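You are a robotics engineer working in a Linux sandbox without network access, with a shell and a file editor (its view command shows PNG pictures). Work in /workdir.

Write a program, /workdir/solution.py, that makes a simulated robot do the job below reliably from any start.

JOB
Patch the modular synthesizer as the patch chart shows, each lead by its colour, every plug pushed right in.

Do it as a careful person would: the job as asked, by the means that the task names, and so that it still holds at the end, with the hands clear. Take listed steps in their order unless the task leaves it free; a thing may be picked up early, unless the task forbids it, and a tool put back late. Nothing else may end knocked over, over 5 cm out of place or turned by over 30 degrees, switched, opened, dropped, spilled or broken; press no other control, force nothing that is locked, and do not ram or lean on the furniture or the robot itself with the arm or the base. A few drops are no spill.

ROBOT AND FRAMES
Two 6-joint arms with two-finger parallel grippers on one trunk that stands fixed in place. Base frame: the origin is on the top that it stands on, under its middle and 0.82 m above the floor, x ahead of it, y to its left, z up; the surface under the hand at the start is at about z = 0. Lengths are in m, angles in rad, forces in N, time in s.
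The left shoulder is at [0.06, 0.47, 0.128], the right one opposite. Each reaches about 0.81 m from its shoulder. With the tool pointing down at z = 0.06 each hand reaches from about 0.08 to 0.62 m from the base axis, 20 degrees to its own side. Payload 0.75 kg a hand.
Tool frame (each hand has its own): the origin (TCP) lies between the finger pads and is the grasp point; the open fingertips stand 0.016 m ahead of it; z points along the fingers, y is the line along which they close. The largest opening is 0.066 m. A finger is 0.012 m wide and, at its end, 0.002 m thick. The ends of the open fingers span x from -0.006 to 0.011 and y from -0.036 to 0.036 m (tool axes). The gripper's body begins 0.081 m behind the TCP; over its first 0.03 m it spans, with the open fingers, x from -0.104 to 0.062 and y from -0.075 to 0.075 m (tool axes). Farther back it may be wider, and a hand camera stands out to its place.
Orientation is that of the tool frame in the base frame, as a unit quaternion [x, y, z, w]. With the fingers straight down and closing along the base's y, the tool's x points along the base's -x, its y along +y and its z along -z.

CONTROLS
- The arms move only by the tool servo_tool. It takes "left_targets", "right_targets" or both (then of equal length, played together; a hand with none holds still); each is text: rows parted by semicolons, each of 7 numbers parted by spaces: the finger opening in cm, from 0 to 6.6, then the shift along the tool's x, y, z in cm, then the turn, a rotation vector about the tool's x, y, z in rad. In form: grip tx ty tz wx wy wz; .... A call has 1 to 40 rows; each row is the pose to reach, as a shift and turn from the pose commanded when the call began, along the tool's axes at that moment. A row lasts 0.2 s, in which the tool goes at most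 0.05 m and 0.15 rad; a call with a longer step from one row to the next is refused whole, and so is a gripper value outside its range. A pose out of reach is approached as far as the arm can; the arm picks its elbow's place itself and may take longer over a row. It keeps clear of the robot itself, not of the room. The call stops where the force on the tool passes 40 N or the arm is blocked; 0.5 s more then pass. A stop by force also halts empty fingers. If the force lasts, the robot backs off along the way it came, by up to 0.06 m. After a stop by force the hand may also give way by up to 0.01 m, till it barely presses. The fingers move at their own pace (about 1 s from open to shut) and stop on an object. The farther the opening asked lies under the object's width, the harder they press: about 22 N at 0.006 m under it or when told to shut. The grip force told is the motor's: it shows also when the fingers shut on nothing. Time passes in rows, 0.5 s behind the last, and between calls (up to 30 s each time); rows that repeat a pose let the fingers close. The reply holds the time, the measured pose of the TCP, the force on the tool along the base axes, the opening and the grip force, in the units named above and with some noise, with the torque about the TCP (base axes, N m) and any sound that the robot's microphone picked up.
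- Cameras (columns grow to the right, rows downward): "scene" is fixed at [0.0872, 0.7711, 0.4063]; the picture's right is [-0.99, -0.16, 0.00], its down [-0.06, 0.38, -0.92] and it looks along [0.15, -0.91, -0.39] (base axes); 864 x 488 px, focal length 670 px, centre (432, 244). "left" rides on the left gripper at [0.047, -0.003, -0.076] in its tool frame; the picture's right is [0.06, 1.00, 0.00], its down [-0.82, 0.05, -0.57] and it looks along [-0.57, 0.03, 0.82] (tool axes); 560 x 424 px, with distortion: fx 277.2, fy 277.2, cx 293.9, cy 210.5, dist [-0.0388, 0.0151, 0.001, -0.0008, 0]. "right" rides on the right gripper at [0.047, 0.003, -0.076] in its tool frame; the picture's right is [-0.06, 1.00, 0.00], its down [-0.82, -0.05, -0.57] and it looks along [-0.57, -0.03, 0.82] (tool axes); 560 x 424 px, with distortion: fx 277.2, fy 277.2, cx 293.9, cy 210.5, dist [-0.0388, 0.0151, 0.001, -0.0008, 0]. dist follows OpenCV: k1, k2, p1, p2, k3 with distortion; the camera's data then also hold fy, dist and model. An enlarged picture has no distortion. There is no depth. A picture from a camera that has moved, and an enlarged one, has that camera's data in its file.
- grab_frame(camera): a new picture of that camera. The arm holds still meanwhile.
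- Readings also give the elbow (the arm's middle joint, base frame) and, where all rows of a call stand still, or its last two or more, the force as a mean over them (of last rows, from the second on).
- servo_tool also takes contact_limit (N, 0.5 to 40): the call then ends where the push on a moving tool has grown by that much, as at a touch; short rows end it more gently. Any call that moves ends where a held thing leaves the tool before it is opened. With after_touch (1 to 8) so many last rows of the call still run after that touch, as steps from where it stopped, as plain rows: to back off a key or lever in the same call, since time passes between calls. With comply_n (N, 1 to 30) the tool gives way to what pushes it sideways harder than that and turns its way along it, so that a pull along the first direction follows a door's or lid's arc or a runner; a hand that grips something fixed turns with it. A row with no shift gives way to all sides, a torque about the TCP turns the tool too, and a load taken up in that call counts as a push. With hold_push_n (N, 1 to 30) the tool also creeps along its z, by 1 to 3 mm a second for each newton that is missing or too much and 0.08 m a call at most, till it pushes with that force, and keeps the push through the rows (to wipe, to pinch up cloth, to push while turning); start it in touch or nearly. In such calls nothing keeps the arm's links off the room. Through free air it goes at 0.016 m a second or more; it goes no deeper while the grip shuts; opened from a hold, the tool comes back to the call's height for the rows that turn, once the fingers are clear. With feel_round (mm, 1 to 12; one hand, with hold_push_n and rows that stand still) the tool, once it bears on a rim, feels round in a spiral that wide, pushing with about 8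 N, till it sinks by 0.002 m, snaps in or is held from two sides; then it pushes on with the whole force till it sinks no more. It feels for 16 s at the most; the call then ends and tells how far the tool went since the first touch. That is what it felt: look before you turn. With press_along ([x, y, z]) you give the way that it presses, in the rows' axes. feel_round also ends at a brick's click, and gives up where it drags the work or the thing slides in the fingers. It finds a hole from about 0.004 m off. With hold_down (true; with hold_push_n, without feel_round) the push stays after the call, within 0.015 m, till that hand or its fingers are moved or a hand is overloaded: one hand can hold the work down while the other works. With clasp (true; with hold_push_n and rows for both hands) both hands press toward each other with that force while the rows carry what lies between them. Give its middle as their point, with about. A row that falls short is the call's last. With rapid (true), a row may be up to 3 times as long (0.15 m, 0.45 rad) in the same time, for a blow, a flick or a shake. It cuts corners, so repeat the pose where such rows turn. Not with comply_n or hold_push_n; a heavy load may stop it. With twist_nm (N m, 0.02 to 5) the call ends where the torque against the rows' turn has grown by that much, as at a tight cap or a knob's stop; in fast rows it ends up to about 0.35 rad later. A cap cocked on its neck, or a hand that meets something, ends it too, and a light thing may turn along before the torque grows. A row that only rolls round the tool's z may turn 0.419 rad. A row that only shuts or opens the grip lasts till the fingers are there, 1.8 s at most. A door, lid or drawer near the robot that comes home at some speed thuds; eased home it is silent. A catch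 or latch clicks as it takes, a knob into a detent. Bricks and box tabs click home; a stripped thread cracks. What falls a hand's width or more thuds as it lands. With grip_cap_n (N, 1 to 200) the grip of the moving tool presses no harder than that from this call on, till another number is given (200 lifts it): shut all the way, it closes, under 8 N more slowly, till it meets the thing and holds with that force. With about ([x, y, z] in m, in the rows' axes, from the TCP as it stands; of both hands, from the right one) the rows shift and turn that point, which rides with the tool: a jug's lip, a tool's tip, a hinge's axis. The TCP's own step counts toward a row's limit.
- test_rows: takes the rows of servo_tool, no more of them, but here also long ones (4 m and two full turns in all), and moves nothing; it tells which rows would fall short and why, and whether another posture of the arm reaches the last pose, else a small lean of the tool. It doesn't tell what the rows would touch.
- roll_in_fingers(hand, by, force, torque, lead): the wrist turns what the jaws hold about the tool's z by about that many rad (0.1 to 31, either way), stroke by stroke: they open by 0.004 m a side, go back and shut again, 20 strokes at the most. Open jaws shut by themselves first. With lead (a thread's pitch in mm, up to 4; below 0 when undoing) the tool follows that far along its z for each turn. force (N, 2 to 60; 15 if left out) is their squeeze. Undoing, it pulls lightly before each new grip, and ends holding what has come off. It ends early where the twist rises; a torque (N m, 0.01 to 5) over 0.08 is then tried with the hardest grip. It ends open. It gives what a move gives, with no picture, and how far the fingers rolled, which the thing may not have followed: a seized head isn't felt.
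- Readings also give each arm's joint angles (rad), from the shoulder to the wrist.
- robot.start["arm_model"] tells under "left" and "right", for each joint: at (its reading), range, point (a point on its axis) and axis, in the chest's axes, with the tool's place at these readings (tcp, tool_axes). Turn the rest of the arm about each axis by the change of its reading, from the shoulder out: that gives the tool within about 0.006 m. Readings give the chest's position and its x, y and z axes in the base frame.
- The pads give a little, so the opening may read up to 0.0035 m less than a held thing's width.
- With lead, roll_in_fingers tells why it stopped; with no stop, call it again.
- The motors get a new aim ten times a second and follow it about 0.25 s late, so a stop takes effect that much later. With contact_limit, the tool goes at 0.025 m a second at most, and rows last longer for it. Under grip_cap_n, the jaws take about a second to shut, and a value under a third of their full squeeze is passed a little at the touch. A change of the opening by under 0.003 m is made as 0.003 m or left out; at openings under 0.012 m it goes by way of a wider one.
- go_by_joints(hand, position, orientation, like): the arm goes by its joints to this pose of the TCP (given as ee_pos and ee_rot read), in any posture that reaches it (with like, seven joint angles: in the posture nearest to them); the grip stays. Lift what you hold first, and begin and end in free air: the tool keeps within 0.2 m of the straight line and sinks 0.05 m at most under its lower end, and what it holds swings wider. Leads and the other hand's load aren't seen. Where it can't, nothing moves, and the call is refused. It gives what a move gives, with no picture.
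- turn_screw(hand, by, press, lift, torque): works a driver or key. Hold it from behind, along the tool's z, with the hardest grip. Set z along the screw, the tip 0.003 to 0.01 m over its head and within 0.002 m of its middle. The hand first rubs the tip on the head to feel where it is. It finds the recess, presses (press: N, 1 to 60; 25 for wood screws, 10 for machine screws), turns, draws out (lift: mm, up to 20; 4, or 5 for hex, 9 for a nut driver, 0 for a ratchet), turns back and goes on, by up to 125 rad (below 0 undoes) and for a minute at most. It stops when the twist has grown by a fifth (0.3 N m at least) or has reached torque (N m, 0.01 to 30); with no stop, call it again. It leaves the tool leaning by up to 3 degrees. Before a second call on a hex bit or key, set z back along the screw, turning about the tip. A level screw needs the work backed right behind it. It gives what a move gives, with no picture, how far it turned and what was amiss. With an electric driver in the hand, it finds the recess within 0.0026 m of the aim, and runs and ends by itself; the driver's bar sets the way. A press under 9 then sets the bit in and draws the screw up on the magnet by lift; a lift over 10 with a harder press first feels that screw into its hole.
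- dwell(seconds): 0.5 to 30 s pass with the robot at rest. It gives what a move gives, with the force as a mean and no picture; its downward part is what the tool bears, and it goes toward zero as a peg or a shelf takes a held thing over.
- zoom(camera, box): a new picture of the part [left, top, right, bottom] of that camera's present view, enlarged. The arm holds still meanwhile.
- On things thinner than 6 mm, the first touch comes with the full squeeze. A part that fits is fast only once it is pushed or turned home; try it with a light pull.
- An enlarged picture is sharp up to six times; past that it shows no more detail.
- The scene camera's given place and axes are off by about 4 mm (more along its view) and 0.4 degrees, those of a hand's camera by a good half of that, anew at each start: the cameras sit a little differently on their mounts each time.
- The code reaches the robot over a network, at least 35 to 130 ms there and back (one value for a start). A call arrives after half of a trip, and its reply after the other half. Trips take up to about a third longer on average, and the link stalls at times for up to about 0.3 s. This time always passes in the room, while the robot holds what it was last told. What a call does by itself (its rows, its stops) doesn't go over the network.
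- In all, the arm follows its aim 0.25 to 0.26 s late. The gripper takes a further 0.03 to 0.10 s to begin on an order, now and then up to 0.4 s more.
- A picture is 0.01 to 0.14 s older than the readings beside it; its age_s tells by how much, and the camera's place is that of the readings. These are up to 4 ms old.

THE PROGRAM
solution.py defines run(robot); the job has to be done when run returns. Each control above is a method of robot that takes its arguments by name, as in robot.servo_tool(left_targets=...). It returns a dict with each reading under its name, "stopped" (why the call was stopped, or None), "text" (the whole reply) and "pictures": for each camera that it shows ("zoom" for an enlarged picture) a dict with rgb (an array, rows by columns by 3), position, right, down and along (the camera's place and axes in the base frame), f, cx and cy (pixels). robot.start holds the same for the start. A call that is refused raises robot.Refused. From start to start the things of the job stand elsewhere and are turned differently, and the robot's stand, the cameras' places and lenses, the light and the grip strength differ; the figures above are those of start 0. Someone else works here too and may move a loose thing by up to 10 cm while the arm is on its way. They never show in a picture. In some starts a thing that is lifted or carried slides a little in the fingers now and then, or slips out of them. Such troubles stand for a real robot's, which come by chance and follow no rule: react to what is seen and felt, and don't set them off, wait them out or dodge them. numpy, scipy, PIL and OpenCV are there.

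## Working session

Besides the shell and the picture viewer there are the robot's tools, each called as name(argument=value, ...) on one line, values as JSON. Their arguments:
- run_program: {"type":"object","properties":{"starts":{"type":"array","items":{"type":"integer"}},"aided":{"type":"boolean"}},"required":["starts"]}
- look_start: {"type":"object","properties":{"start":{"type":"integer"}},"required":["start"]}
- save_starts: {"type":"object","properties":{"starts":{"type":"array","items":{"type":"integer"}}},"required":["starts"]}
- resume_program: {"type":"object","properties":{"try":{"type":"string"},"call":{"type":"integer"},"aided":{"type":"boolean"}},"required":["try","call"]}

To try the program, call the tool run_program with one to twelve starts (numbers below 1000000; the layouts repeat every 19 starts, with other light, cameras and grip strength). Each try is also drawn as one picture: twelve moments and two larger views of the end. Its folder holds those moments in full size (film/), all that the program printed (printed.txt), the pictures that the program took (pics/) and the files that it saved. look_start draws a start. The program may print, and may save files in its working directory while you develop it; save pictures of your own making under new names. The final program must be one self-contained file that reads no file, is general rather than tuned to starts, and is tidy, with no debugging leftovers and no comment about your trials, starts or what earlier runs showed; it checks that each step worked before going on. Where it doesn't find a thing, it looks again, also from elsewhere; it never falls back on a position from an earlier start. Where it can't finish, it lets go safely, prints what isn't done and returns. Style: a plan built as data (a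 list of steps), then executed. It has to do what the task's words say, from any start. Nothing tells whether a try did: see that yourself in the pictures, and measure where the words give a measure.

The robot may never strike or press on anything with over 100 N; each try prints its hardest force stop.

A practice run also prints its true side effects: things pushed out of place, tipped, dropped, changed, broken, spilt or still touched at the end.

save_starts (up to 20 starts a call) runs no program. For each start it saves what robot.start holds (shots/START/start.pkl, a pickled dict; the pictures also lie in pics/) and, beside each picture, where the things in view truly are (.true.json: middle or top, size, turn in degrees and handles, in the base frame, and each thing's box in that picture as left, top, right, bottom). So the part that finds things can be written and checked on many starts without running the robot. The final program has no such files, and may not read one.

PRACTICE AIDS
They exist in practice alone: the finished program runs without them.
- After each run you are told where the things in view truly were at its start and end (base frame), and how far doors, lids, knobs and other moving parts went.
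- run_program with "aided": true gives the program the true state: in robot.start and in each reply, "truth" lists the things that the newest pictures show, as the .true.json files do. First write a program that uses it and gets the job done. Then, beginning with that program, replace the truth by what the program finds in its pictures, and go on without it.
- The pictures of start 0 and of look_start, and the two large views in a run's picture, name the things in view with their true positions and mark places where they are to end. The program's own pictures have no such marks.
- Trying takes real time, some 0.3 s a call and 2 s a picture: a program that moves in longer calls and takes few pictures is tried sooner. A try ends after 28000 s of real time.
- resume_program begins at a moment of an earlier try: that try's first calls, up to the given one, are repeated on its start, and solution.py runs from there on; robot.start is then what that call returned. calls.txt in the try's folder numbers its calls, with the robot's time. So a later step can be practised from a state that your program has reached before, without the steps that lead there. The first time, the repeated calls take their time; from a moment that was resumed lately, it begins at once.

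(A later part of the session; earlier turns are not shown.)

```bash
cd /workdir && ls && wc -l src/*.py && cat dev/build.sh && cat dev/wrap.py && ls runs | tail -20
```

```text
dev
pics
runs
shots
solution.py
src
src_021
src_025
src_027
start0
tmp
   429 src/a_base.py
   275 src/b_panel.py
    60 src/c_solids.py
   228 src/d_plug.py
    64 src/d_plug2.py
    62 src/e_chart.py
   417 src/f_room.py
   754 src/g_job.py
  2289 total
#!/bin/bash
# usage: build.sh STEPS [RESUME] 
cd /workdir; (cat src/*.py dev/wrap.py; echo "STEPS=${1:-99}; RESUME='${2}'; SCENE=${SCENE:-1}") > solution.py; python3 -c "import ast;ast.parse(open('solution.py').read())"


import pickle, sys, time, os, traceback
np.set_printoptions(precision=3, suppress=True, linewidth=200)
_log=None; _n=[0,0]; _job=[None]; _print=say
def log(*w):
    global _log
    if _log is None: _log=open('log.txt','w')
    j=_job[0]; print((' '.join(map(str,(f"[{_n[0]} {j.link.state['t']:.0f}s]" if j else '',*w)))).replace('np.float64','').replace('array','').replace('np.','').replace('([','[').replace('])',']').replace('  ',' ').replace(' ,',',').replace(', ',','),file=_log,flush=True)
def say(*w):
    log('SAY',*w); _print(*w)
def dump(name,view,png=False):
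    d={k:v for k,v in view.__dict__.items() if k not in('hand','chroma','light','tint','ground','free')}; d['handname']=view.hand.name if hasattr(view,'hand') else 'scene'
    d['rgb']=cv2.imencode('.jpg',view.rgb[:,:,::-1],[cv2.IMWRITE_JPEG_QUALITY,97,cv2.IMWRITE_JPEG_SAMPLING_FACTOR,0x111111])[1]
    pickle.dump(d,open(name+'.pkl','wb'))
def mm(x): return np.round(np.asarray(x)*1000,1)
def desc(h): return f"{mm(h[0])}{np.round(np.degrees([np.arctan2(h[1][0],h[1][2]),h[1][1]]))}"
_call=Link.call
def call(self,control,**a):
    r=_call(self,control,**a); _n[0]+=1
    ex=[l for l in r['text'].split('\n') if not l.startswith(('t:','left_','right_','chest','left joints','right joints'))]
    if r.get('stopped') or (control=='servo_tool' and any(k in r['text'] for k in('out of reach','thud','click','sound'))): log('REPLY',r.get('stopped'),ex)
    return r
Link.call=call
_look=Hand.look
def look(self,*a):
    v=_look(self,*a); _n[1]+=1; v.n=_n[1]; dump(f'v{v.n:03d}',v); return v
Hand.look=look
def scene(job,tag):
    if not SCENE: return
    sc=View(job.scene0); u=np.clip(sc.project(job.panel.centre+[0,0,.05]),[230,130],[864-230,488-130])
    v=job.link.call('zoom',camera='scene',box=[int(x) for x in (u[0]-230,u[1]-130,u[0]+230,u[1]+130)])['pictures']['zoom']
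    cv2.imwrite(f's{_n[0]:04d}_{tag}.jpg',v['rgb'][:,:,::-1])
def _mark(views,colour,fit,guess):
    for v in views: v.fit=fit; v.colour=colour; v.guess=guess; dump(f'v{v.n:03d}',v)
_measure=measure_plug
def measure_plug(views,colour,guess):
    p=_measure(views,colour,guess)
    q=None if p is None else fit_plug(views,colour,p,(.001,.001,.02),.001)[1][0]
    log('  measure',[v.n for v in views],None if p is None else (mm(p[0]),np.round(p[1],2),'d',mm(p[0]-guess[0]),np.round(q,2)))
    _mark(views,colour,p or guess,guess); return p
_mpin=measure_pin
def measure_pin(views,colour,guess):
    p,s=_mpin(views,colour,guess); q=fit_plug(views,colour,p,(.001,.001,.02),.001,True)[1]
    log('  pin',[v.n for v in views],s,'dtip',mm(p[0]+PIN*p[1]-guess[0]-PIN*guess[1]),np.round(q[0],1),np.round(q[2],1),'shift',[None if v.shift is None else mm(v.shift[:2]) for v in views][:2])
    _mark(views,colour,p,guess); return p,s
_mseat=measure_seat
def measure_seat(views,colour,place):
    h=_mseat(views,colour,place); log('  seat',name_of(colour),[v.n for v in views],h and mm(h)); _mark(views,colour,(place+(h or 0)*UP,-UP),(place,-UP)); return h
_trace=trace_cord
def trace_cord(views,colour,*a,**k):
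    c,s=_trace(views,colour,*a,**k); log('  trace',name_of(colour),[v.n for v in views],len(a),round(s,2),'zmax',mm(c[:,2].max()),'mid',mm(c[len(c)//2]).round())
    for v in views: v.cords=dict(getattr(v,'cords',{}),**{name_of(colour):c}); dump(f'v{v.n:03d}',v)
    return c,s
_search=search_plugs
def search_plugs(views,colour,near,within,*a):
    r=_search(views,colour,near,within,*a); im=[likeness(v,colour) for v in views]
    log('  search',name_of(colour),[v.n for v in views],[(mm(p[0]).round().tolist(),np.round(p[1],1).tolist(),round(float(plug_scores(views,im,middle_of(p)[None],p[1][None])[0]),2)) for p in r]); return r
def traced(name,after=None,shot=False):
    f=getattr(Job,name)
    def g(self,*a,**k):
        if not after: log(name,*[getattr(x,'name',x) for x in a if isinstance(x,(Hand,Lead)) or (isinstance(x,tuple) and isinstance(x[0],int))])
        r=f(self,*a,**k)
        if after: log('  '+name,after(self,a,r))
        if shot: scene(self,name)
        return r
    setattr(Job,name,g)
for _m in('calibrate','read_chart','find_leads','survey','locate','press_again','lay_down','recover','plug_in','inspect','examine','pull_free','tidy'): traced(_m)
for _m in('pick_up','hand_over','set_plug'): traced(_m,shot=True)
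traced('dress')
traced('close_on',lambda s,a,r:(a[0].name,desc(a[1]),'w',a[0].read('width'),'at',mm(a[0].pose()[0]),'z',np.round(a[0].pose()[1][:,2],2),'err',mm(a[0].pose()[0]-a[2][0])))
traced('sight_pin',lambda s,a,r:(a[0].name,desc(a[0].hold)))
traced('pull_cord',lambda s,a,r:r is not None and mm(r),shot=True)
traced('draw_out',shot=True)
_sg=Hand.set_grip
def sg(self,o,**k):
    w0=(self.read('width'),self.read('grasp_force')); _sg(self,o,**k)
    if o<.01 and sys._getframe(1).f_code.co_name=='pull_cord': log('  cord width',self.name,self.read('width'),self.read('grasp_force'),mm(self.pose()[0]),np.round(self.pose()[1][:,2],2))
    if o>.01 and sys._getframe(1).f_code.co_name=='pull_cord': log('  cord end',w0)
Hand.set_grip=sg
_route=Room.route
def route(self,hand,goal):
    p=_route(self,hand,goal)
    if p is None: log('  no route',hand.name)
    else:
        pose=hand.chain.true_pose(p); b=brush(pose,hand.opening(),self.cords_for(hand),0.03); st=0 if hand.hold is None else self.stretch(to_world(pose,hand.hold)).max()
        if b.max()>0.9 or st>.2: log('  route',hand.name,sys._getframe(2).f_code.co_name,len(p),'brush',[(i,round(x,1)) for i,x in enumerate(b) if x>.9][:8],'stretch',round(st,3))
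    return p
Room.route=route
_sink=Hand.sink
def sink(self,depth,tip):
    f=lambda:(lambda a,b:mm(a+b@tip))(*self.pose()); a=f(); _sink(self,depth,tip); log('  sink',a,f())
Hand.sink=sink
_pg=Room.plan_grasp
def pg(self,hand,plug,c):
    g=_pg(self,hand,plug,c); log('  grasp',hand.name,g and (round(g.cost,1),desc(g.hold),g.opening),{k:round(v,1) for k,v in c.items()}); return g
Room.plan_grasp=pg
traced('stray',lambda s,a,r:mm(r))
_miss=Hand.miss; _ms=[]
def miss(self,*a):
    m=_miss(self,*a); c=sys._getframe(1).f_code.co_name
    if c=='close_on' or (c=='settle' and sys._getframe(2).f_code.co_name=='close_on'):
        if not _ms or norm(_ms[-1]-m)>1e-6: _ms.append(m)
        if c=='close_on':
            if norm(m)>.0015: log('  miss',self.name,mm(m))
            _ms.clear()
    return m
Hand.miss=miss
traced('enter',lambda s,a,r:(r,mm(s.height(*a)),a[0].read('contact_force'),'x',np.round(a[2][:,0],2)))
traced('push',lambda s,a,r:(mm(s.height(*a[:3])),a[0].read('contact_force')))
traced('place_panel',lambda s,a,r:(r,mm(s.panel.stand)))
_say0=say
def say(*w):
    e=sys.exc_info()[1]
    if e is not None and not isinstance(e,Trouble): log(traceback.format_exc())
    _say0(*w)
def save(job,k):
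    link=job.link; robot=link.robot; link.robot=None; st=link.state; link.state={k:v for k,v in st.items() if k!='pictures'}
    pickle.dump(({k:v for k,v in job.__dict__.items() if k not in('hands','link','room','leads','panel')}|{'panel':job.panel.stand,'readings':link.state},
        [{k:v for k,v in h.__dict__.items() if k not in('link','other','chain','lens')}|{'errors':h.chain.errors} for h in job.hands],
        [l.__dict__ for l in job.leads],None,_n,None),open(f'state{k:02d}.pkl','wb'))
    link.robot=robot; link.state=st; log('STATE',k,'call',_n[0])
def load(robot,f):
    d,hs,ls,pl,n,_=pickle.load(open(f,'rb'))
    class R: pass
    r=R(); r.start=d['start0']; job=Job(r); job.link.robot=robot; job.link.state=robot.start; job.__dict__.update(d); job.panel=Panel(*job.panel)
    for h,x in zip(job.hands,hs): h.chain.errors=x.pop('errors'); h.__dict__.update(x)
    job.leads=[Lead(l['colour'],*l['jacks']) for l in ls]
    for a,l in zip(job.leads,ls): a.__dict__.update(l)
    if pl is not None: job.plugged=set(pl)
    _n[:]=n; job.refurnish(); return job
def steps(job,k):
    for _ in range(ROUNDS):
        if not job.undone(): break
        for step in job.patch_steps():
            if step[0]=='plug_in':
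                if k: save(job,k)
                if k>=STEPS: return
                k+=1
            execute(job,[step])
    execute(job,[('withdraw',)]); save(job,k+1); _print('undone',[(l.name,j) for l,j in job.undone()])
def run(robot):
    try:
        if RESUME:
            job=_job[0]=load(robot,RESUME); k=int(RESUME[-6:-4])
            if 'experiment' in globals(): return experiment(job)
        else:
            job=_job[0]=Job(robot); job.start0=robot.start; job.scene0=robot.start['pictures']['scene']; k=0
            assert all(any(execute(job,[(s,)]) for _ in range(ROUNDS)) for s in ("calibrate","read_chart","find_leads"))
            log('panel',job.panel.stand,'white',[h.white for h in job.hands],'chart',job.chart[[0,2,4,6]].tolist()); log([(l.name,np.round(abs(l.colour),2),l.place,len(l.loose)) for l in job.leads]); save(job,0)
        steps(job,k)
    except Exception:
        log(traceback.format_exc()); print(traceback.format_exc()[-600:])
021_start0
021_start2
021_start5
021_start7
022_start2
023_start2
024_start2
025_start24
025_start26
026_start26
027_start22
027_start25
027_start30
027_start31
028_start22
029_start13
029_start14
029_start8
029_start9
030_start8
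```

```bash
cd /workdir && cat src/g_job.py | head -520
```

```text
# ---------------------------------------------------------------- moving about and looking

HOME_WITHIN, JAMMED_FROM = 0.0005, 0.0016


class Lead:
    """A patch lead: its colour and jacks, where a loose plug of it is about, and its plugs and cord as last seen."""

    def __init__(self, colour, *jacks):
        self.colour, self.name, self.jacks = colour, name_of(colour), list(jacks)
        self.place, self.loose, self.cord, self.pulls = None, [], None, 0


def patch_of(centre, half):
    """A few points that span a level patch."""
    return centre + box(half[0] * np.linspace(-1, 1, 5), half[1] * np.linspace(-1, 1, 5), (0,))


def tinge(view, lead, place):
    """How much of a lead's colour a view shows where a plug would stand in the jack at `place`."""
    return view.sample(likeness(view, lead.colour), along_plug((place, -UP))[None]).mean()


def agree(views):
    """Shift the cameras of some close views so that all show the jacks where the first does; returns its shift."""
    known = [view for view in views if view.shift is not None]
    for view in known[1:]:
        view.place, view.shift = view.place + known[0].shift - view.shift, known[0].shift
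    return known[0].shift if known else np.zeros(3)


class Workplace:
    """The two hands, and what they have seen.  `plugged` jacks hold a plug, and `home` ones one that is right in."""

    def __init__(self, robot):
        self.link = Link(robot)
        self.hands = left, right = [Hand(self.link, name) for name in HANDS]
        self.room = Room([hand.chain.shoulder for hand in self.hands])
        left.other, right.other = right, left
        for hand in self.hands:
            hand.parked = hand.chain.true_joints(np.array([0.3, 0.9 * hand.chain.shoulder[1], 0.25]), tool_axes(np.pi))
        self.panel, self.chart, self.leads = None, None, []
        self.plugged, self.home = set(), set()

    def go(self, hand, q):
        """Take a hand to a posture by a clear way; an empty other hand makes room if need be."""
        other = hand.other
        if hand.chain.room(q) < 0:
            raise Trouble(f"the {hand.name} hand can't reach that far")
        near = other.hold is None and hand_gap(hand, q, hand.opening(), (other.joints(), other.opening())) < 0.02
        path = None if near else self.room.route(hand, q)
        if path is None and other.hold is None and np.abs(other.joints() - other.parked).max() > 0.1:
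            self.park(other)
            path = self.room.route(hand, q)
        if path is None:
            raise Trouble(f"the {hand.name} hand finds no clear way")
        hand.follow(path)
        hand.rest()

    def park(self, hand):
        path = self.room.route(hand, hand.parked)
        if path is None:
            raise Trouble(f"the {hand.name} hand finds no way out")
        hand.follow(path)

    def go_to_see(self, hands, points, distances, wish, other=None):
        """Take the best placed of some empty hands to where it sees these points, and the other out of its sight."""
        options = [(*self.room.viewpoint(hand, points, distances, wish, other), hand) for hand in hands if hand.hold is None]
        q, _, hand = min(options, key=lambda option: option[1])
        if q is None:
            raise Trouble(f"no hand can look at {np.round(points.mean(0), 2)}")
        hand.grip, rest = WIDE, hand.other
        if rest.hold is None and other is None:
            hidden = [1 - np.mean(in_sight(hand.imagine(q, WIDE, (posture, WIDE)), points)) for posture in (rest.joints(), rest.parked)]
            if hidden[0] > hidden[1] + 0.05:
                self.park(rest)
        self.go(hand, q)
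        return hand

    def views_of(self, points, distances, most, look=lambda hand: hand.look(), along=-UP, apart=0.55, steepest=1.0):
        """The growing list of up to so many pictures of some points, each from a new side, from the second on."""
        views = []
        while len(views) < most:
            sights = [unit(points.mean(0) - view.place) for view in views]
            views.append(look(self.go_to_see(self.hands, points, distances, looking(along, sights, apart, steepest))))
            if len(views) > 1:
                yield views

    def jack_view(self, hand, jacks):
        """An enlarged view of some jacks; its `shift` tells how far off it shows them, or those near by."""
        places = np.array([self.panel.jack(jack) for jack in jacks])
        view = hand.look(places.mean(0) + 0.017 * UP, 0.1 + norm(np.ptp(places, axis=0)) / 2)
        rings = self.panel.rings(view, 0.0025)
        empty = set(rings) - self.plugged
        shifts = [view.on_level([rings[jack]], PANEL_Z)[0] - self.panel.jack(jack) for jack in empty & set(jacks) or empty or rings]
        view.shift = np.median(shifts, 0) if shifts else None
        return view

    def refurnish(self, but=None):
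        cords = [lead.cord for lead in self.leads if lead.cord is not None]
        self.room.furnish(self.panel, self.chart, self.plugged - {but}, cords)

    def seated(self, lead):
        """The plugs of a lead that are in their jacks."""
        return [(self.panel.jack(jack), -UP) for jack in lead.jacks if jack in self.plugged]

    def calibrate(self):
        """Find the panel, and fit both arms' errors to views of it."""
        calibration = Calibration(dict(zip(HANDS, self.hands)))
        for hand in self.hands:
            hand.grip = WIDE
        for x, y in ((0.28, -0.06), (0.3, -0.18), (0.3, 0.06), (0.22, -0.1), (0.37, -0.1), (0.22, 0.06), (0.37, 0.06)):
            hand = self.go_to_see(self.hands, patch_of([x, y, PANEL_Z], (0.07, 0.21)), (0.28, 0.42), looking())
            if calibration.add(hand.look()):
                break
        else:
            raise Trouble("the synthesizer is not to be seen")
        self.room.furnish(calibration.panel)
        for hand in self.hands[::-1]:
            self.park(hand.other)
            good = 0
            for q in calibration.viewpoints(hand, 8):
                self.go(hand, q)
                good += calibration.add(hand.look())
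            if good < 5:
                raise Trouble(f"the {hand.name} camera can't make out the panel")
        self.panel = calibration.panel
        self.refurnish()

    def read_chart(self):
        """Read the leads off the chart, which leans behind the synthesizer, until two views agree."""
        frame, readings, patches = np.array([Y, unit([0.6, 0, 0.8]), unit([0.8, 0, -0.6])]), [], []
        middle, sights = self.panel.centre + [0.29, 0.0, 0.07], []
        for shift in (0.0, 0.0, 0.1, -0.1, 0.0, 0.05, -0.05, 0.17, -0.17):
            points = middle + box(np.linspace(-0.13, 0.13, 7) + shift * (not readings), (-0.05, 0, 0.05), (0,)) @ frame
            view = self.go_to_see(self.hands, points, (0.38, 0.46), looking(frame[2], sights, 0.35)).look()
            discs = chart_discs(view)
            patch = read_patch(view, discs) if discs else None
            if patch:
                ray = view.rays([np.mean(list(discs.values()), 0)])[0]
                middle = view.place + ray * ((middle - view.place) @ frame[2]) / (ray @ frame[2])
                sights.append(ray)
                readings.append((view, discs))
                patches.append([jacks for _, *jacks in patch])
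                if patches.count(patches[-1]) >= 2:
                    self.chart, self.leads = chart_corners(readings), [Lead(*lead) for lead in patch]
                    return self.refurnish()
        raise Trouble("the chart can't be read")

    def zones(self):
        """The middles of the patches in which leads may lie."""
        around = [(0, 0.23), (0, -0.23), (0, 0), (-0.15, 0.1), (-0.15, -0.1), (0.13, 0.1), (0.13, -0.1), (0, 0.38), (0, -0.38)]
        return self.panel.world(np.c_[around, np.full(len(around), 0.02 - PANEL_Z)])

    def spot_plugs(self, lead, views, near, within):
        """Note the loose plugs of a lead that some views show: those neither in a jack nor marks on the chart."""
        seats = np.reshape([self.panel.jack(jack) + z * UP for jack in self.plugged for z in (0.012, 0.024, 0.036)], (-1, 3))
        plugs = [plug for plug in search_plugs(views, lead.colour, near, within) if middle_of(plug)[2] > 0.003
                 and Body([self.chart]).distance(middle_of(plug)) > 0.002 and np.all(norm(seats - middle_of(plug)) > 0.0095)]
        if plugs:
            lead.loose, lead.place = plugs[:2 - len(self.seated(lead))], middle_of(plugs[0])
        return plugs

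    def find_leads(self):
        """See where the leads lie, on either side of the synthesizer."""
        for middle in self.zones()[:2]:
            views = next(self.views_of(patch_of(middle, (0.14, 0.04)), (0.27, 0.36), 2))
            for lead in self.leads:
                self.spot_plugs(lead, views, middle, 0.25)

    def whereabouts(self, lead):
        """The places at which to look for a loose plug of a lead, the likeliest first."""
        places, zones = [] if lead.place is None else [lead.place], self.zones()
        for place, _ in self.seated(lead):
            places = [there + unit(place - there) * [1, 1, 0] * beyond(norm(place - there), 0.23) for there in places]
            places += [] if lead.cord is None else [lead.cord[-1]]
            zones = zones[norm(zones - place) < CORD + 0.08]
        return places + list(zones[np.argsort(norm(zones - places[0]))] if places else zones)

    def locate(self, lead):
        """Look for a loose plug of a lead: first where it is thought to be, then all round."""
        for i, place in enumerate(self.whereabouts(lead)):
            for views in self.views_of(patch_of(place, (0.06, 0.06)), (0.24, 0.36), 3 if i < 2 else 2):
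                if self.spot_plugs(lead, views, place, 0.25):
                    return
        raise Trouble(f"no loose {lead.name} plug is to be seen")

    def place_panel(self, views):
        """Find the synthesizer in views from above, whether or not it has been moved; tells whether that worked."""
        panels = [refine_panel(view, self.panel if len(self.panel.rings(view)) >= 3 else guess_panel(view, self.panel))
                  for view in views]
        stands = np.reshape([panel.stand for panel in panels if panel], (-1, 3))
        alike = max(([other for other in stands if norm((other - stand) * [1, 1, 0.1]) < 0.003] for stand in stands), key=len, default=[])
        if len(alike) < 2:
            return sum(len(self.panel.rings(view)) for view in views) >= 4
        panel = Panel(*np.mean(alike, 0))
        if norm(panel.world(GRID) - self.panel.world(GRID)).max() > 0.0017:
            self.panel = panel
        return True

    def trace(self, lead, views):
        """Note how a lead with a plug in a jack runs; tells whether the views bear that out."""
        plugs, lead.loose = self.seated(lead), []
        if len(plugs) == 1:
            self.spot_plugs(lead, views, plugs[0][0], CORD + 0.05)
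        lead.cord, score = trace_cord(views, lead.colour, *(plugs + lead.loose)[:2])
        return score > 0.2 and len(plugs + lead.loose) == 2

    def survey(self):
        """Look from above: where the synthesizer stands, whether its plugs are still there, and how the cords run."""
        for hand in self.hands:
            if hand.hold is None and brush(hand.pose(), AJAR, self.room.cords, 0.06) > 0:
                self.park(hand)
        carried = any(hand.hold for hand in self.hands)
        leads = [lead for lead in self.leads if self.seated(lead) and not (carried and lead.cord is None)]
        points = np.vstack([patch_of(self.panel.centre + 0.05 * UP, (0.11, 0.18))]
                           + [patch_of(self.whereabouts(lead)[0], (0.04, 0.03)) for lead in leads if len(self.seated(lead)) == 1])
        placed = False
        for views in self.views_of(points, (0.32, 0.42), 5):
            placed = placed or (len(views) > 2 and self.place_panel(views))
            leads = [lead for lead in leads if not (placed and self.trace(lead, views))]
            if placed and not leads:
                break
        if not placed:
            raise Trouble("the synthesizer is not to be seen")
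        for lead in self.leads:
            lead.cord = lead.cord if self.seated(lead) else None
            for jack in self.home.intersection(lead.jacks):
                if max(tinge(view, lead, self.panel.jack(jack)) for view in views) < 0.3:
                    self.home.discard(jack)
        self.refurnish()

    def close_views(self, jacks, most):
        """The growing list of close views of the plugs in some jacks, from their sides."""
        points = np.vstack([along_plug((self.panel.jack(jack), -UP)) for jack in jacks])
        along = unit(0.5 * X - np.sign(points[:, 1].mean()) * 0.5 * Y - UP)
        for views in self.views_of(points, (0.24, 0.36), most, lambda hand: self.jack_view(hand, jacks), along, 0.8, 0.84):
            yield views, agree(views)

    def examine(self, lead, jack):
        """The plug in a jack as it stands; None if there is none."""
        place = self.panel.jack(jack)
        for views, shift in self.close_views([jack], 5):
            height = measure_seat(views, lead.colour, place + shift)
            if height is not None:
                return place + shift + height * UP, -UP
        plug = measure_plug(views, lead.colour, (place + 0.004 * UP, -UP))
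        if plug is not None and norm((plug[0] - place)[:2]) < 0.004:
            return plug
        if np.median([tinge(view, lead, place) for view in views]) > 0.45:
            raise Trouble(f"the {lead.name} plug in jack {jack} can't be made out")
        return None


# ---------------------------------------------------------------- the job

STIFFNESS = np.array([200.0, 215.0, 230.0, 70.0, 60.0, 10.0])
FAULTS = (Trouble, ArithmeticError, ValueError, cv2.error)
TRIES, ROUNDS = 9, 3


def covers(lead, jack):
    """Whether a lead, its cord laid to the back, would lie over a jack."""
    offsets = JACKS[jack] - np.linspace(*(JACKS[key] for key in lead.jacks), 20)
    return np.any((np.abs(offsets[:, 1]) < 0.02) & (offsets[:, 0] > -0.01))


class Job(Workplace):
    """The steps of the plan, and what they are made of."""

    # ---- taking a plug

    def choose_grasp(self, lead, plugs, setting_costs, favourite=None):
        """The best grasp of one of some loose plugs.  If even that is awkward, the plug is pulled free first."""
        grasps = [self.room.plan_grasp(hand, plug, setting_costs) for hand in self.hands for plug in plugs]
        grasp = min(filter(None, grasps), key=lambda grasp: grasp.cost - 12 * (grasp.hand is favourite), default=None)
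        if grasp is None or grasp.cost > 16 * 3 ** lead.pulls:
            lead.pulls += 1
            if self.pull_free(lead, plugs[0]):
                raise Trouble(f"the {lead.name} plug had to be pulled free")
        if grasp is None:
            raise Trouble(f"no hand can take the {lead.name} plug")
        return grasp

    def pick_up(self, lead, jack):
        """Take a loose plug of a lead; returns the hand that holds it."""
        if not lead.loose:
            self.locate(lead)
        plugs, lead.loose, seated = lead.loose, [], self.seated(lead)
        hold, toward = hold_at(UPRIGHT, ON_BARREL), top_of((seated + plugs)[0])
        costs = {hand.name: self.room.plan_setting(hand, hold, self.panel.jack(jack), toward)[1] for hand in self.hands}
        grasp = self.choose_grasp(lead, plugs, costs)
        hand, lead.place, above = grasp.hand, middle_of(grasp.plug), backed(grasp.pose, 0.05)
        far_end = (seated + [plug for plug in plugs if plug is not grasp.plug] + plugs)[0]
        sight = unit(lead.place - hand.camera_at(*above)[0])
        views = [self.go_to_see([hand], along_plug(grasp.plug), (0.17, 0.3), looking(-UP, [sight], 0.6)).look(lead.place, 0.1)]
        hand.grip = AJAR
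        self.go(hand, hand.chain.true_joints(*above))
        plug = measure_plug([hand.look(lead.place, 0.1)] + views, lead.colour, grasp.plug)
        if plug is None:
            raise Trouble(f"the {lead.name} plug is not where it was seen")
        grasp = self.choose_grasp(lead, [plug], costs, hand)
        hand = grasp.hand
        hand.grip = grasp.opening
        self.go(hand, hand.chain.true_joints(*backed(grasp.pose, 0.04)))
        self.close_on(hand, grasp.hold, grasp.pose)
        self.room.far_end, self.room.tethered = far_end, bool(seated)
        lead.cord, lead.place = None, lead.place if seated else middle_of(far_end)
        self.refurnish()
        hand.move(*raised(hand.pose(), 0.04))
        self.check_held(hand)
        return hand

    def close_on(self, hand, hold, pose):
        """Go in along the fingers and grip a plug."""
        hand.move(*backed(pose, 0.009))
        hand.settle(*backed(pose, 0.009), 0.0015, PAD, 2)
        hand.move(*pose, pace=0.004)
        for within in (0.0015, 0.0015, 0.002, 0.0025, 0.003, 0.003):
            hand.settle(*pose, 0.0007, PAD, 3)
            hand.rest()
            if norm(hand.miss(*pose, PAD)) < within:
                break
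        else:
            raise Trouble(f"the {hand.name} hand doesn't get to the plug")
        hand.set_grip(0.0)
        self.check_held(hand)
        hand.hold = hold

    def check_held(self, hand):
        if not hand.grips_plug():
            raise Trouble(f"the {hand.name} hand has no plug in its fingers")

    def let_go(self, hand, opening, way):
        """Open the fingers and back out along them, as far as the arm can."""
        hand.set_grip(opening)
        hand.hold, pose = None, hand.pose()
        ways = way * np.linspace(0.25, 1, 4)
        postures = hand.chain.true_joints(*backed(pose, ways[:, None]))
        clear = (hand.chain.room(postures) > 0.0) & ((ways < 0.056) | (self.room.gap(hand, postures, opening) > 0.01))
        if clear[0]:
            hand.move(*backed(pose, ways[np.cumprod(clear).sum() - 1]))
        hand.rest()

    def hand_over(self, giver, lead, jack):
        """Pass the plug to the other hand: upright if it is held by its pin, and else by its pin."""
        taker, meeting = giver.other, self.room.plan_meeting(giver, self.panel.jack(jack))
        if meeting is None:
            raise Trouble("the hands find no way to meet")
        q, pose, hold = meeting
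        self.go(giver, q)
        self.check_held(giver)
        taker.grip = AJAR
        self.go(taker, taker.chain.true_joints(*backed(pose, 0.06)))
        taker.move(*backed(pose, 0.03))
        taker.rest()
        guess = to_world(giver.pose(), giver.hold)
        plug = measure_plug([eye.look(middle_of(guess), 0.08) for eye in (taker, giver)], lead.colour, guess)
        if plug is None:
            raise Trouble(f"the {lead.name} plug can't be made out in the {giver.name} hand")
        giver.hold, pose = to_tool(giver.pose(), plug), aim(plug, hold, pose[1], 0.05)
        if gripper(AJAR).gap(pose, gripper(giver.opening()), giver.pose()) < -0.001:
            raise Trouble("the plug has shifted in the fingers")
        self.close_on(taker, hold, pose)
        self.let_go(giver, AJAR, 0.1)
        self.check_held(taker)
        return taker

    # ---- setting a plug

    def bring_over(self, hand, jack):
        """Bring an upright plug high over its jack; returns the pose at which it will be home."""
        for _ in range(3):
            panel, place = self.panel, self.panel.jack(jack)
            pose, _ = self.room.plan_setting(hand, hand.hold, place, top_of(self.room.far_end))
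            if pose is None:
                raise Trouble(f"the {hand.name} hand can't reach jack {jack}")
            self.go(hand, hand.chain.true_joints(*raised(pose, 0.07)))
            self.check_held(hand)
            if len(panel.rings(hand.look())) < 3:
                self.survey()
            if self.panel is panel:
                return pose
        raise Trouble("the synthesizer is not where it was")

    def watch(self, hand, pose, place, sights):
        """Place the other hand's camera so that it sees a plug go into its jack, from the side and from a new one."""
        postures = np.vstack([hand.chain.true_joints(*raised(pose, (0.02, 0.0, 0.07))), hand.chain.true_joints(*backed(pose, 0.05))])
        points = place + np.array([0.0, 0.004, 0.008, 0.011, 0.014, 0.017, 0.02, 0.024, 0.03, 0.04])[:, None] * UP
        heading, novelty = unit(pose[1][:2, 0]), looking(np.zeros(3), sights, 0.45)

        def wish(sights):
            return 2.5 * (unit(sights[:, :2]) @ heading) ** 2 + 8 * (sights[:, 2] + 0.62) ** 2 + novelty(sights)

        self.go_to_see([hand.other], points, (0.25, 0.42), wish, (postures, 0.012))
        sights.append(unit(place - hand.other.camera_at(*hand.other.pose())[0]))

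    def sight_pin(self, hand, lead, jack, pose, sights):
        """Measure the plug that hovers over a jack; returns the jack's place as the holder sees it."""
        views = [self.jack_view(eye, [jack]) for eye in (hand, hand.other)[:1 + bool(sights)]]
        held = views[0].tcp, views[0].tool_axes
        for _ in range(3):
            self.watch(hand, pose, self.panel.jack(jack), sights)
            views.append(self.jack_view(hand.other, [jack]))
            shift, rough = agree(views), measure_plug(views, lead.colour, to_world(held, hand.hold))
            plug, sure = measure_pin(views, lead.colour, rough or to_world(held, hand.hold))
            if sure:
                break
        if not sure and rough is None:
            raise Trouble(f"the {lead.name} plug can't be made out in the {hand.name} hand")
        hand.hold = to_tool(held, plug)
        return self.panel.jack(jack) + shift

    def set_plug(self, hand, lead, jack):
        """Bring an upright plug to its jack, slip it in and push it home."""
        (p, rot), sights, nudge = self.bring_over(hand, jack), [], np.zeros(3)
        for _ in range(4):
            hand.move(p + 0.02 * UP, rot, pace=0.015)
            hand.settle(p + 0.02 * UP, rot, 0.003, hand.hold[0], 2)
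            hand.rest()
            self.check_held(hand)
            place = self.sight_pin(hand, lead, jack, (p, rot), sights)
            if not is_upright(hand.hold):
                break
            p, rot = aim((place + nudge, -UP), hand.hold, rot)
            if self.enter(hand, p, rot):
                return self.push_home(hand, lead, jack, place, rot)
            nudge -= 0.5 * self.stray(hand, lead, jack)
            nudge -= unit(nudge) * beyond(norm(nudge), 0.0014)
        hand.move(p + 0.07 * UP, rot)
        raise Trouble(f"the pin doesn't find jack {jack}" if is_upright(hand.hold) else "the plug has shifted in the fingers")

    def stray(self, hand, lead, jack):
        """How far beside its jack both cameras see the tip of a pin that didn't go in."""
        views = [self.jack_view(eye, [jack]) for eye in (hand, hand.other)]
        place = self.panel.jack(jack) + agree(views)
        plug, sure = measure_pin(views, lead.colour, to_world((views[0].tcp, views[0].tool_axes), hand.hold))
        return sure * (plug[0] + PIN * plug[1] - place) * [1, 1, 0]

    def height(self, hand, p, rot):
        """How far the plug in a hand is above where the pose (p, rot) has it."""
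        return hand.miss(p, rot, hand.hold[0])[2]

    def enter(self, hand, p, rot):
        """Slip the pin into the jack with a light push; tells whether it is in.

        The joints stick and slip, so the pin is aimed over and over until it stops on the arc
        along which the shoulder will take it to the hole.
        """
        tip = hand.hold[0] + PIN * hand.hold[1]
        for within in np.linspace(0.0003, 0.0008, 14):
            off, arc = hand.miss(p + PIN * UP, rot, tip), hand.chain.jacobian(hand.joints(), tip)[:, 1]
            if norm(off - arc * off[2] / arc[2]) < within and -0.0005 < off[2] < 0.0065:
                break
            hand.move(p + PIN * UP + arc * np.clip(off[2], 0.002, 0.0045) / arc[2], rot, pace=0.003)
        hand.sink(off[2] + 0.004, tip)
        if self.height(hand, p, rot) > 0.0105:
            self.push(hand, p, rot, (2, 4))
        if self.height(hand, p, rot) > 0.0112:
            return False
        hand.way = np.sign(hand.chain.true_joints(p, rot) - hand.chain.true_joints(p + PIN * UP, rot)) * [0, 1, 1, 1, 1, 1]
        return True

    def push(self, hand, p, rot, forces):
        """Push straight down.  The soft joints would push askew, so each is wound up by its share."""
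        pad, side = hand.hold[0] - hand.hold[1] * slant_and_behind(hand.hold)[1], np.zeros(3)
        for force in forces:
            q = hand.chain.true_joints(p + beyond(self.height(hand, p, rot), 0.003) * UP, rot)
            wind = hand.chain.jacobian(q, hand.hold[0]).T @ (side - force * UP) / STIFFNESS
            hand.servo([hand.chain.read_pose(q + hand.lead[:, 0] + hand.lead[:, 1] * hand.way + wind)] * 3)
            side[:2] -= 600 * hand.miss(p, rot, pad)[:2]
            if force >= 8 and self.height(hand, p, rot) < 0.0:
                break

    def standing(self, hand, lead, jack):
        """Both cameras' views of a plug in its jack, the jack's place in them, and how far the plug stands out."""
        views = [self.jack_view(eye, [jack]) for eye in (hand, hand.other)]
        place = self.panel.jack(jack) + agree(views)
        return views, place, measure_seat(views, lead.colour, place)

    def push_home(self, hand, lead, jack, place, rot):
        """Push a plug that is in its jack until it is seen to be home, and let it go."""
        self.plugged.add(jack)
        if lead.cord is None:
            lead.cord = arch((place, -UP), self.room.far_end)
        for forces in ((2, 5, 8, 10, 12, 14, 15), (5, 9, 12, 15, 17), (6, 10, 14, 17, 20), (6, 10, 14, 17, 20)):
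            self.push(hand, *aim((place, -UP), hand.hold, rot, 0.02), forces)
            hand.rest()
            views, place, height = self.standing(hand, lead, jack)
            if height is None or height < HOME_WITHIN:
                break
            plug = place + height * UP, -UP
            hand.hold = to_tool(hand.pose(), measure_plug(views, lead.colour, plug) or plug)
            if not is_upright(hand.hold):
                break
        else:
            if height > JAMMED_FROM:
                self.draw_out(hand, lead, jack)
                raise Trouble(f"the {lead.name} plug jams in jack {jack}")
        self.let_go(hand, 0.019, 0.04)
        self.refurnish()
        _, _, height = self.standing(hand, lead, jack)
        if height is None or height > HOME_WITHIN:
            raise Trouble(f"the {lead.name} plug is not seen to be home in jack {jack}")
        self.home.add(jack)

    def draw_out(self, hand, lead, jack):
        """Take a plug out of its jack again and lay it down, so that a loop of its cord can spring open."""
        hand.move(*raised(hand.pose(), 0.022), pace=0.004)
        self.plugged.discard(jack)
        hand.move(*raised(hand.pose(), 0.05))
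        self.lay_down(hand, lead)

    def press_again(self, lead, jack):
        """Look at a jack in which a plug was left, and push that home if it stands out."""
        plug, hold = self.examine(lead, jack), hold_at(UPRIGHT, ON_BARREL)
        if plug is None:
            self.plugged.discard(jack)
```

```bash
cd /workdir && sed -n 520,760p src/g_job.py
```

```text
            self.plugged.discard(jack)
            lead.place = self.panel.jack(jack)
            raise Trouble(f"jack {jack} has no plug in it")
        if plug[0][2] < PANEL_Z + HOME_WITHIN:
            return self.home.add(jack)
        cord = lead.cord if jack == lead.jacks[0] or len(self.seated(lead)) == 1 else lead.cord[::-1]
        self.room.far_end, self.room.tethered = (cord[-1] - (BARREL + RELIEF) * UP, -UP), len(self.seated(lead)) == 2
        self.refurnish(but=jack)
        options = [(*self.room.plan_setting(hand, hold, plug[0], cord[8]), hand) for hand in self.hands]
        pose, _, hand = min(options, key=lambda option: option[1])
        if pose is None:
            raise Trouble(f"no hand can reach jack {jack}")
        hand.grip = 0.019
        self.go(hand, hand.chain.true_joints(*backed(pose, 0.05)))
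        self.watch(hand, pose, self.panel.jack(jack), [])
        views = [self.jack_view(eye, [jack]) for eye in (hand, hand.other)]
        place = self.panel.jack(jack) + agree(views)
        plug = measure_plug(views, lead.colour, plug) or plug
        self.close_on(hand, hold, aim((plug[0], -UP), hold, pose[1]))
        hand.hold = to_tool(hand.pose(), (place + (plug[0][2] - PANEL_Z) * UP, -UP))
        self.push_home(hand, lead, jack, place, pose[1])

    # ---- moving cords

    def pull_cord(self, cord, pulls, anchor):
        """Take a cord with the hand that can best do one of the pulls; returns where it was left, or None.

        The grip is light, so that a cord drawn taut slips through it and doesn't drag the synthesizer.
        The cord springs after the rising fingers and would jam on them, so they lean towards its anchor.
        """
        options = [(*self.room.plan_pull(hand, cord, pulls), hand) for hand in self.hands if pulls]
        _, rot, path, hand = min(options, key=lambda option: option[0], default=(None,) * 4)
        if path is None:
            return None
        hand.grip = AJAR
        self.go(hand, hand.chain.true_joints(*backed((path[0], rot), 0.04)))
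        hand.move(path[0], rot, pace=0.015)
        hand.settle(path[0], rot, 0.002, PAD, 2)
        hand.set_grip(ON_CORD)
        hand.follow(hand.chain.true_joints(path[1:], rot), pace=0.015)
        hand.set_grip(AJAR)
        lean = 0.55 * (anchor - path[-1]) * [1, 1, 0] / max(norm((anchor - path[-1])[:2]), 0.11)
        way_out = hand.chain.true_joints(path[-1] + np.arange(0.01, 0.13, 0.01)[:, None] * (UP + lean), rot)
        hand.follow([hand.joints(), *way_out[np.cumprod(hand.chain.room(way_out) > 0.0) > 0]])
        return path[-1] + rot @ PAD

    def pull_free(self, lead, plug):
        """Drag a plug that no hand can take to a free spot, by its cord; tells whether a hand could do so."""
        views = list(self.views_of(along_plug(plug, np.linspace(0, 0.1, 11)), (0.24, 0.36), 3))[-1]
        cord, _ = trace_cord(views, lead.colour, measure_plug(views, lead.colour, plug) or plug, length=0.17)
        tops = [top_of(seated) for seated in self.seated(lead)] or [cord[-1] * [1, 1, 0]]
        targets = tops[0] * [1, 1, 0] + self.room.rng.uniform([-0.2, -0.2, 0.04], [0.2, 0.2, 0.06], (3000, 3))
        costs, pulls = 60 * beyond(0.07, self.room.free_space(targets)) + 30 * beyond(0.2, norm(targets[:, :2])), []
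        for k in range(4, len(cord) - 1, 2):
            reach, ways = 0.82 * (CORD - k * STEP), norm(targets[:, None] - cord[[0, k]])
            totals = costs + unless(norm(targets - tops[0]) < reach) + 3 * ways[:, 0] + 30 * beyond(0.04, ways.min(1)) + 0.1 * k
            pulls.append((k, swing(cord[k], targets[np.argmin(totals)], tops, [reach]), totals.min()))
        target = self.pull_cord(cord, pulls, tops[0])
        lead.place = lead.place if target is None else target * [1, 1, 0.4]
        return target is not None

    def dress(self, lead, places):
        """Bend the loop of a finished lead over, so that it lies low and away from some places."""
        tops, s = lead.cord[[0, -1]], np.linspace(0, 1, 12)[:, None, None]
        targets = tops.mean(0) * [1, 1, 0] + self.room.rng.uniform([-0.14, -0.14, 0.06], [0.14, 0.14, 0.12], (6000, 3))
        loops = np.vstack([(1 - s) ** 2 * top + 2 * s * (1 - s) * (top + 0.03 * UP) + s ** 2 * targets for top in tops])
        harm = nuisance(loops, places)
        costs = (60 * harm.max(0) + 200 * harm.mean(0) + 15 * targets[:, 2] - 5 * self.panel.local(targets)[:, 0]
                 + unless(self.room.free_space(targets) > 0.026))
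        for other in self.leads:
            if other.place is not None and len(self.seated(other)) < 2:
                costs += 15 * beyond(0.12, norm((targets - other.place)[:, :2]))
        pulls = []
        for k in range(len(lead.cord) // 3, 2 * len(lead.cord) // 3 + 1, 2):
            reaches = 0.8 * np.array([k * STEP, CORD - k * STEP])
            slack = reaches - norm(targets[:, None] - tops)
            totals = costs + unless(slack.min(1) > 0) + 15 * slack.sum(1)
            if totals.min() < np.inf:
                pulls.append((k, swing(lead.cord[k], targets[np.argmin(totals)], tops, reaches), totals.min()))
        target = self.pull_cord(lead.cord, pulls, tops.mean(0))
        if target is None:
            raise Trouble("no hand can take the cord")
        lead.cord = loops[:, np.argmin(norm(targets - target))]

    def tidy(self):
        """Bend the finished cords out of the way of the jacks that are still empty."""
        places = np.array([self.panel.jack(jack) for lead in self.leads for jack in lead.jacks if jack not in self.plugged])
        leads = [lead for lead in self.leads if self.home.issuperset(lead.jacks)] if len(places) else []
        for _ in range(3):
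            lead = max(leads, key=lambda lead: nuisance(lead.cord, places).max(), default=None)
            if lead is None or nuisance(lead.cord, places).max() < 0.022:
                return
            leads.remove(lead)
            try:
                self.dress(lead, places)
            except Trouble as trouble:
                say(f"{lead.name} lead: {trouble}")
            self.regroup()

    # ---- the steps

    def lay_down(self, hand, lead):
        """Put the plug in a hand down on a free spot near by, and let it go."""
        q = self.room.plan_laying(hand)
        path = None if q is None else self.room.route(hand, q)
        if path is not None:
            hand.follow(path)
        self.lose(hand, lead)
        self.let_go(hand, AJAR, 0.04)

    def lose(self, hand, lead):
        """Note that the plug of a lead has left a hand."""
        lead.place = hand.pose()[0] * [1, 1, 0] + 0.03 * UP
        lead.cord = arch(self.room.far_end, to_world(hand.pose(), hand.hold))

    def regroup(self):
        """Open the hands that hold no plug, and see how things stand."""
        for hand in self.hands:
            if hand.hold is None and hand.grip < AJAR:
                self.let_go(hand, AJAR, 0.04)
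        self.refurnish()
        self.survey()

    def recover(self, lead, jack, give_up):
        """After trouble, part the hands.  One keeps a loose plug, or lays it down if `give_up`."""
        holders = [hand for hand in self.hands if hand.hold and jack not in self.plugged]
        keeper = next((hand for hand in holders if hand.grips_plug()), None)
        if holders and keeper is None:
            self.lose(holders[0], lead)
        for hand in self.hands:
            if hand is not keeper and hand.grip < WIDE:
                self.let_go(hand, max(hand.grip, 0.019), 0.04)
        if keeper and give_up:
            self.lay_down(keeper, lead)
        self.refurnish()
        if give_up or keeper is None:
            self.survey()

    def plug_in(self, lead, jack):
        """Get a plug of a lead home in a jack."""
        failures = 0
        for hand in self.hands:
            hand.balked = []
        for attempt in range(TRIES):
            try:
                if attempt:
                    self.recover(lead, jack, failures > 3)
                if jack in self.plugged:
                    return self.press_again(lead, jack)
                hand = next((hand for hand in self.hands if hand.hold), None)
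                if hand is None:
                    hand, failures = self.pick_up(lead, jack), 0
                for _ in range(3):
                    if is_upright(hand.hold):
                        return self.set_plug(hand, lead, jack)
                    hand = self.hand_over(hand, lead, jack)
                raise Trouble("the plug doesn't come upright")
            except FAULTS as fault:
                say(f"{lead.name} lead, jack {jack}: {fault}; trying again")
                failures += 1
                for hand in self.hands:
                    if hand.grip < WIDE:
                        hand.balked.append(hand.joints())
        self.recover(lead, jack, True)
        raise Trouble(f"the {lead.name} lead is not home in jack {jack}")

    def inspect(self):
        """Look at all plugs once more, a few at a time, and closely at those that leave a doubt."""
        leads = {jack: lead for lead in self.leads for jack in lead.jacks if jack in self.home}
        for column in range(0, 6, 2):
            heights = {jack: None for jack in leads if jack[0] in (column, column + 1)}
            for views, shift in self.close_views(list(heights), 4) if heights else ():
                heights = {jack: measure_seat(views, leads[jack].colour, self.panel.jack(jack) + shift) if height is None
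                           else height for jack, height in heights.items()}
                if None not in heights.values():
                    break
            for jack in [jack for jack, height in heights.items() if height is None or height > HOME_WITHIN]:
                try:
                    plug = self.examine(leads[jack], jack)
                    if plug is None or plug[0][2] > PANEL_Z + HOME_WITHIN:
                        self.home.discard(jack)
                except Trouble as trouble:
                    say(trouble)

    def withdraw(self):
        """Let go of everything, and take both hands clear."""
        for hand in self.hands:
            if hand.grip < AJAR:
                self.let_go(hand, AJAR, 0.04)
        for hand in sorted(self.hands, key=lambda hand: -hand.pose()[0][2]):
            self.go(hand, hand.parked)

    # ---- the plan

    def undone(self):
        return [(lead, jack) for lead in self.leads for jack in lead.jacks if jack not in self.home]

    def patch_steps(self):
        """The steps for what is still undone.  Leads that would lie over other leads' jacks come last."""
        steps, left = [], [lead for lead in self.leads if not self.home.issuperset(lead.jacks)]
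        while left:
            lead = min(left, key=lambda lead: (
                sum(covers(lead, jack) for other in left if other is not lead for jack in other.jacks), min(lead.jacks)))
            left.remove(lead)
            place = self.panel.centre if lead.place is None else lead.place
            for jack in sorted(set(lead.jacks) - self.home, key=lambda jack: norm(self.panel.jack(jack) - place)):
                steps += [("plug_in", lead, jack), ("survey",)]
            steps.append(("tidy",))
        return steps + [("inspect",)]


def execute(job, plan):
    """Carry out the steps of a plan; tells whether all of them worked."""
    worked = True
    for action, *arguments in plan:
        try:
            getattr(job, action)(*arguments)
        except FAULTS as fault:
            say(f"{action} did not work out: {fault}")
            worked = False
    return worked


def run(robot):
    job = Job(robot)
    preparation = [("calibrate",), ("read_chart",), ("find_leads",)]
    ready = all(any(execute(job, [step]) for _ in range(ROUNDS)) for step in preparation)
    for _ in range(ROUNDS):
        if ready and job.undone():
            execute(job, job.patch_steps())
    execute(job, [("withdraw",)])
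    if not job.leads:
        say("Not done: no lead is patched.")
    for lead, jack in job.undone():
        say(f"Not done: the {lead.name} lead is not home in the jack in column {jack[0] + 1}, row {jack[1] + 1}.")
```

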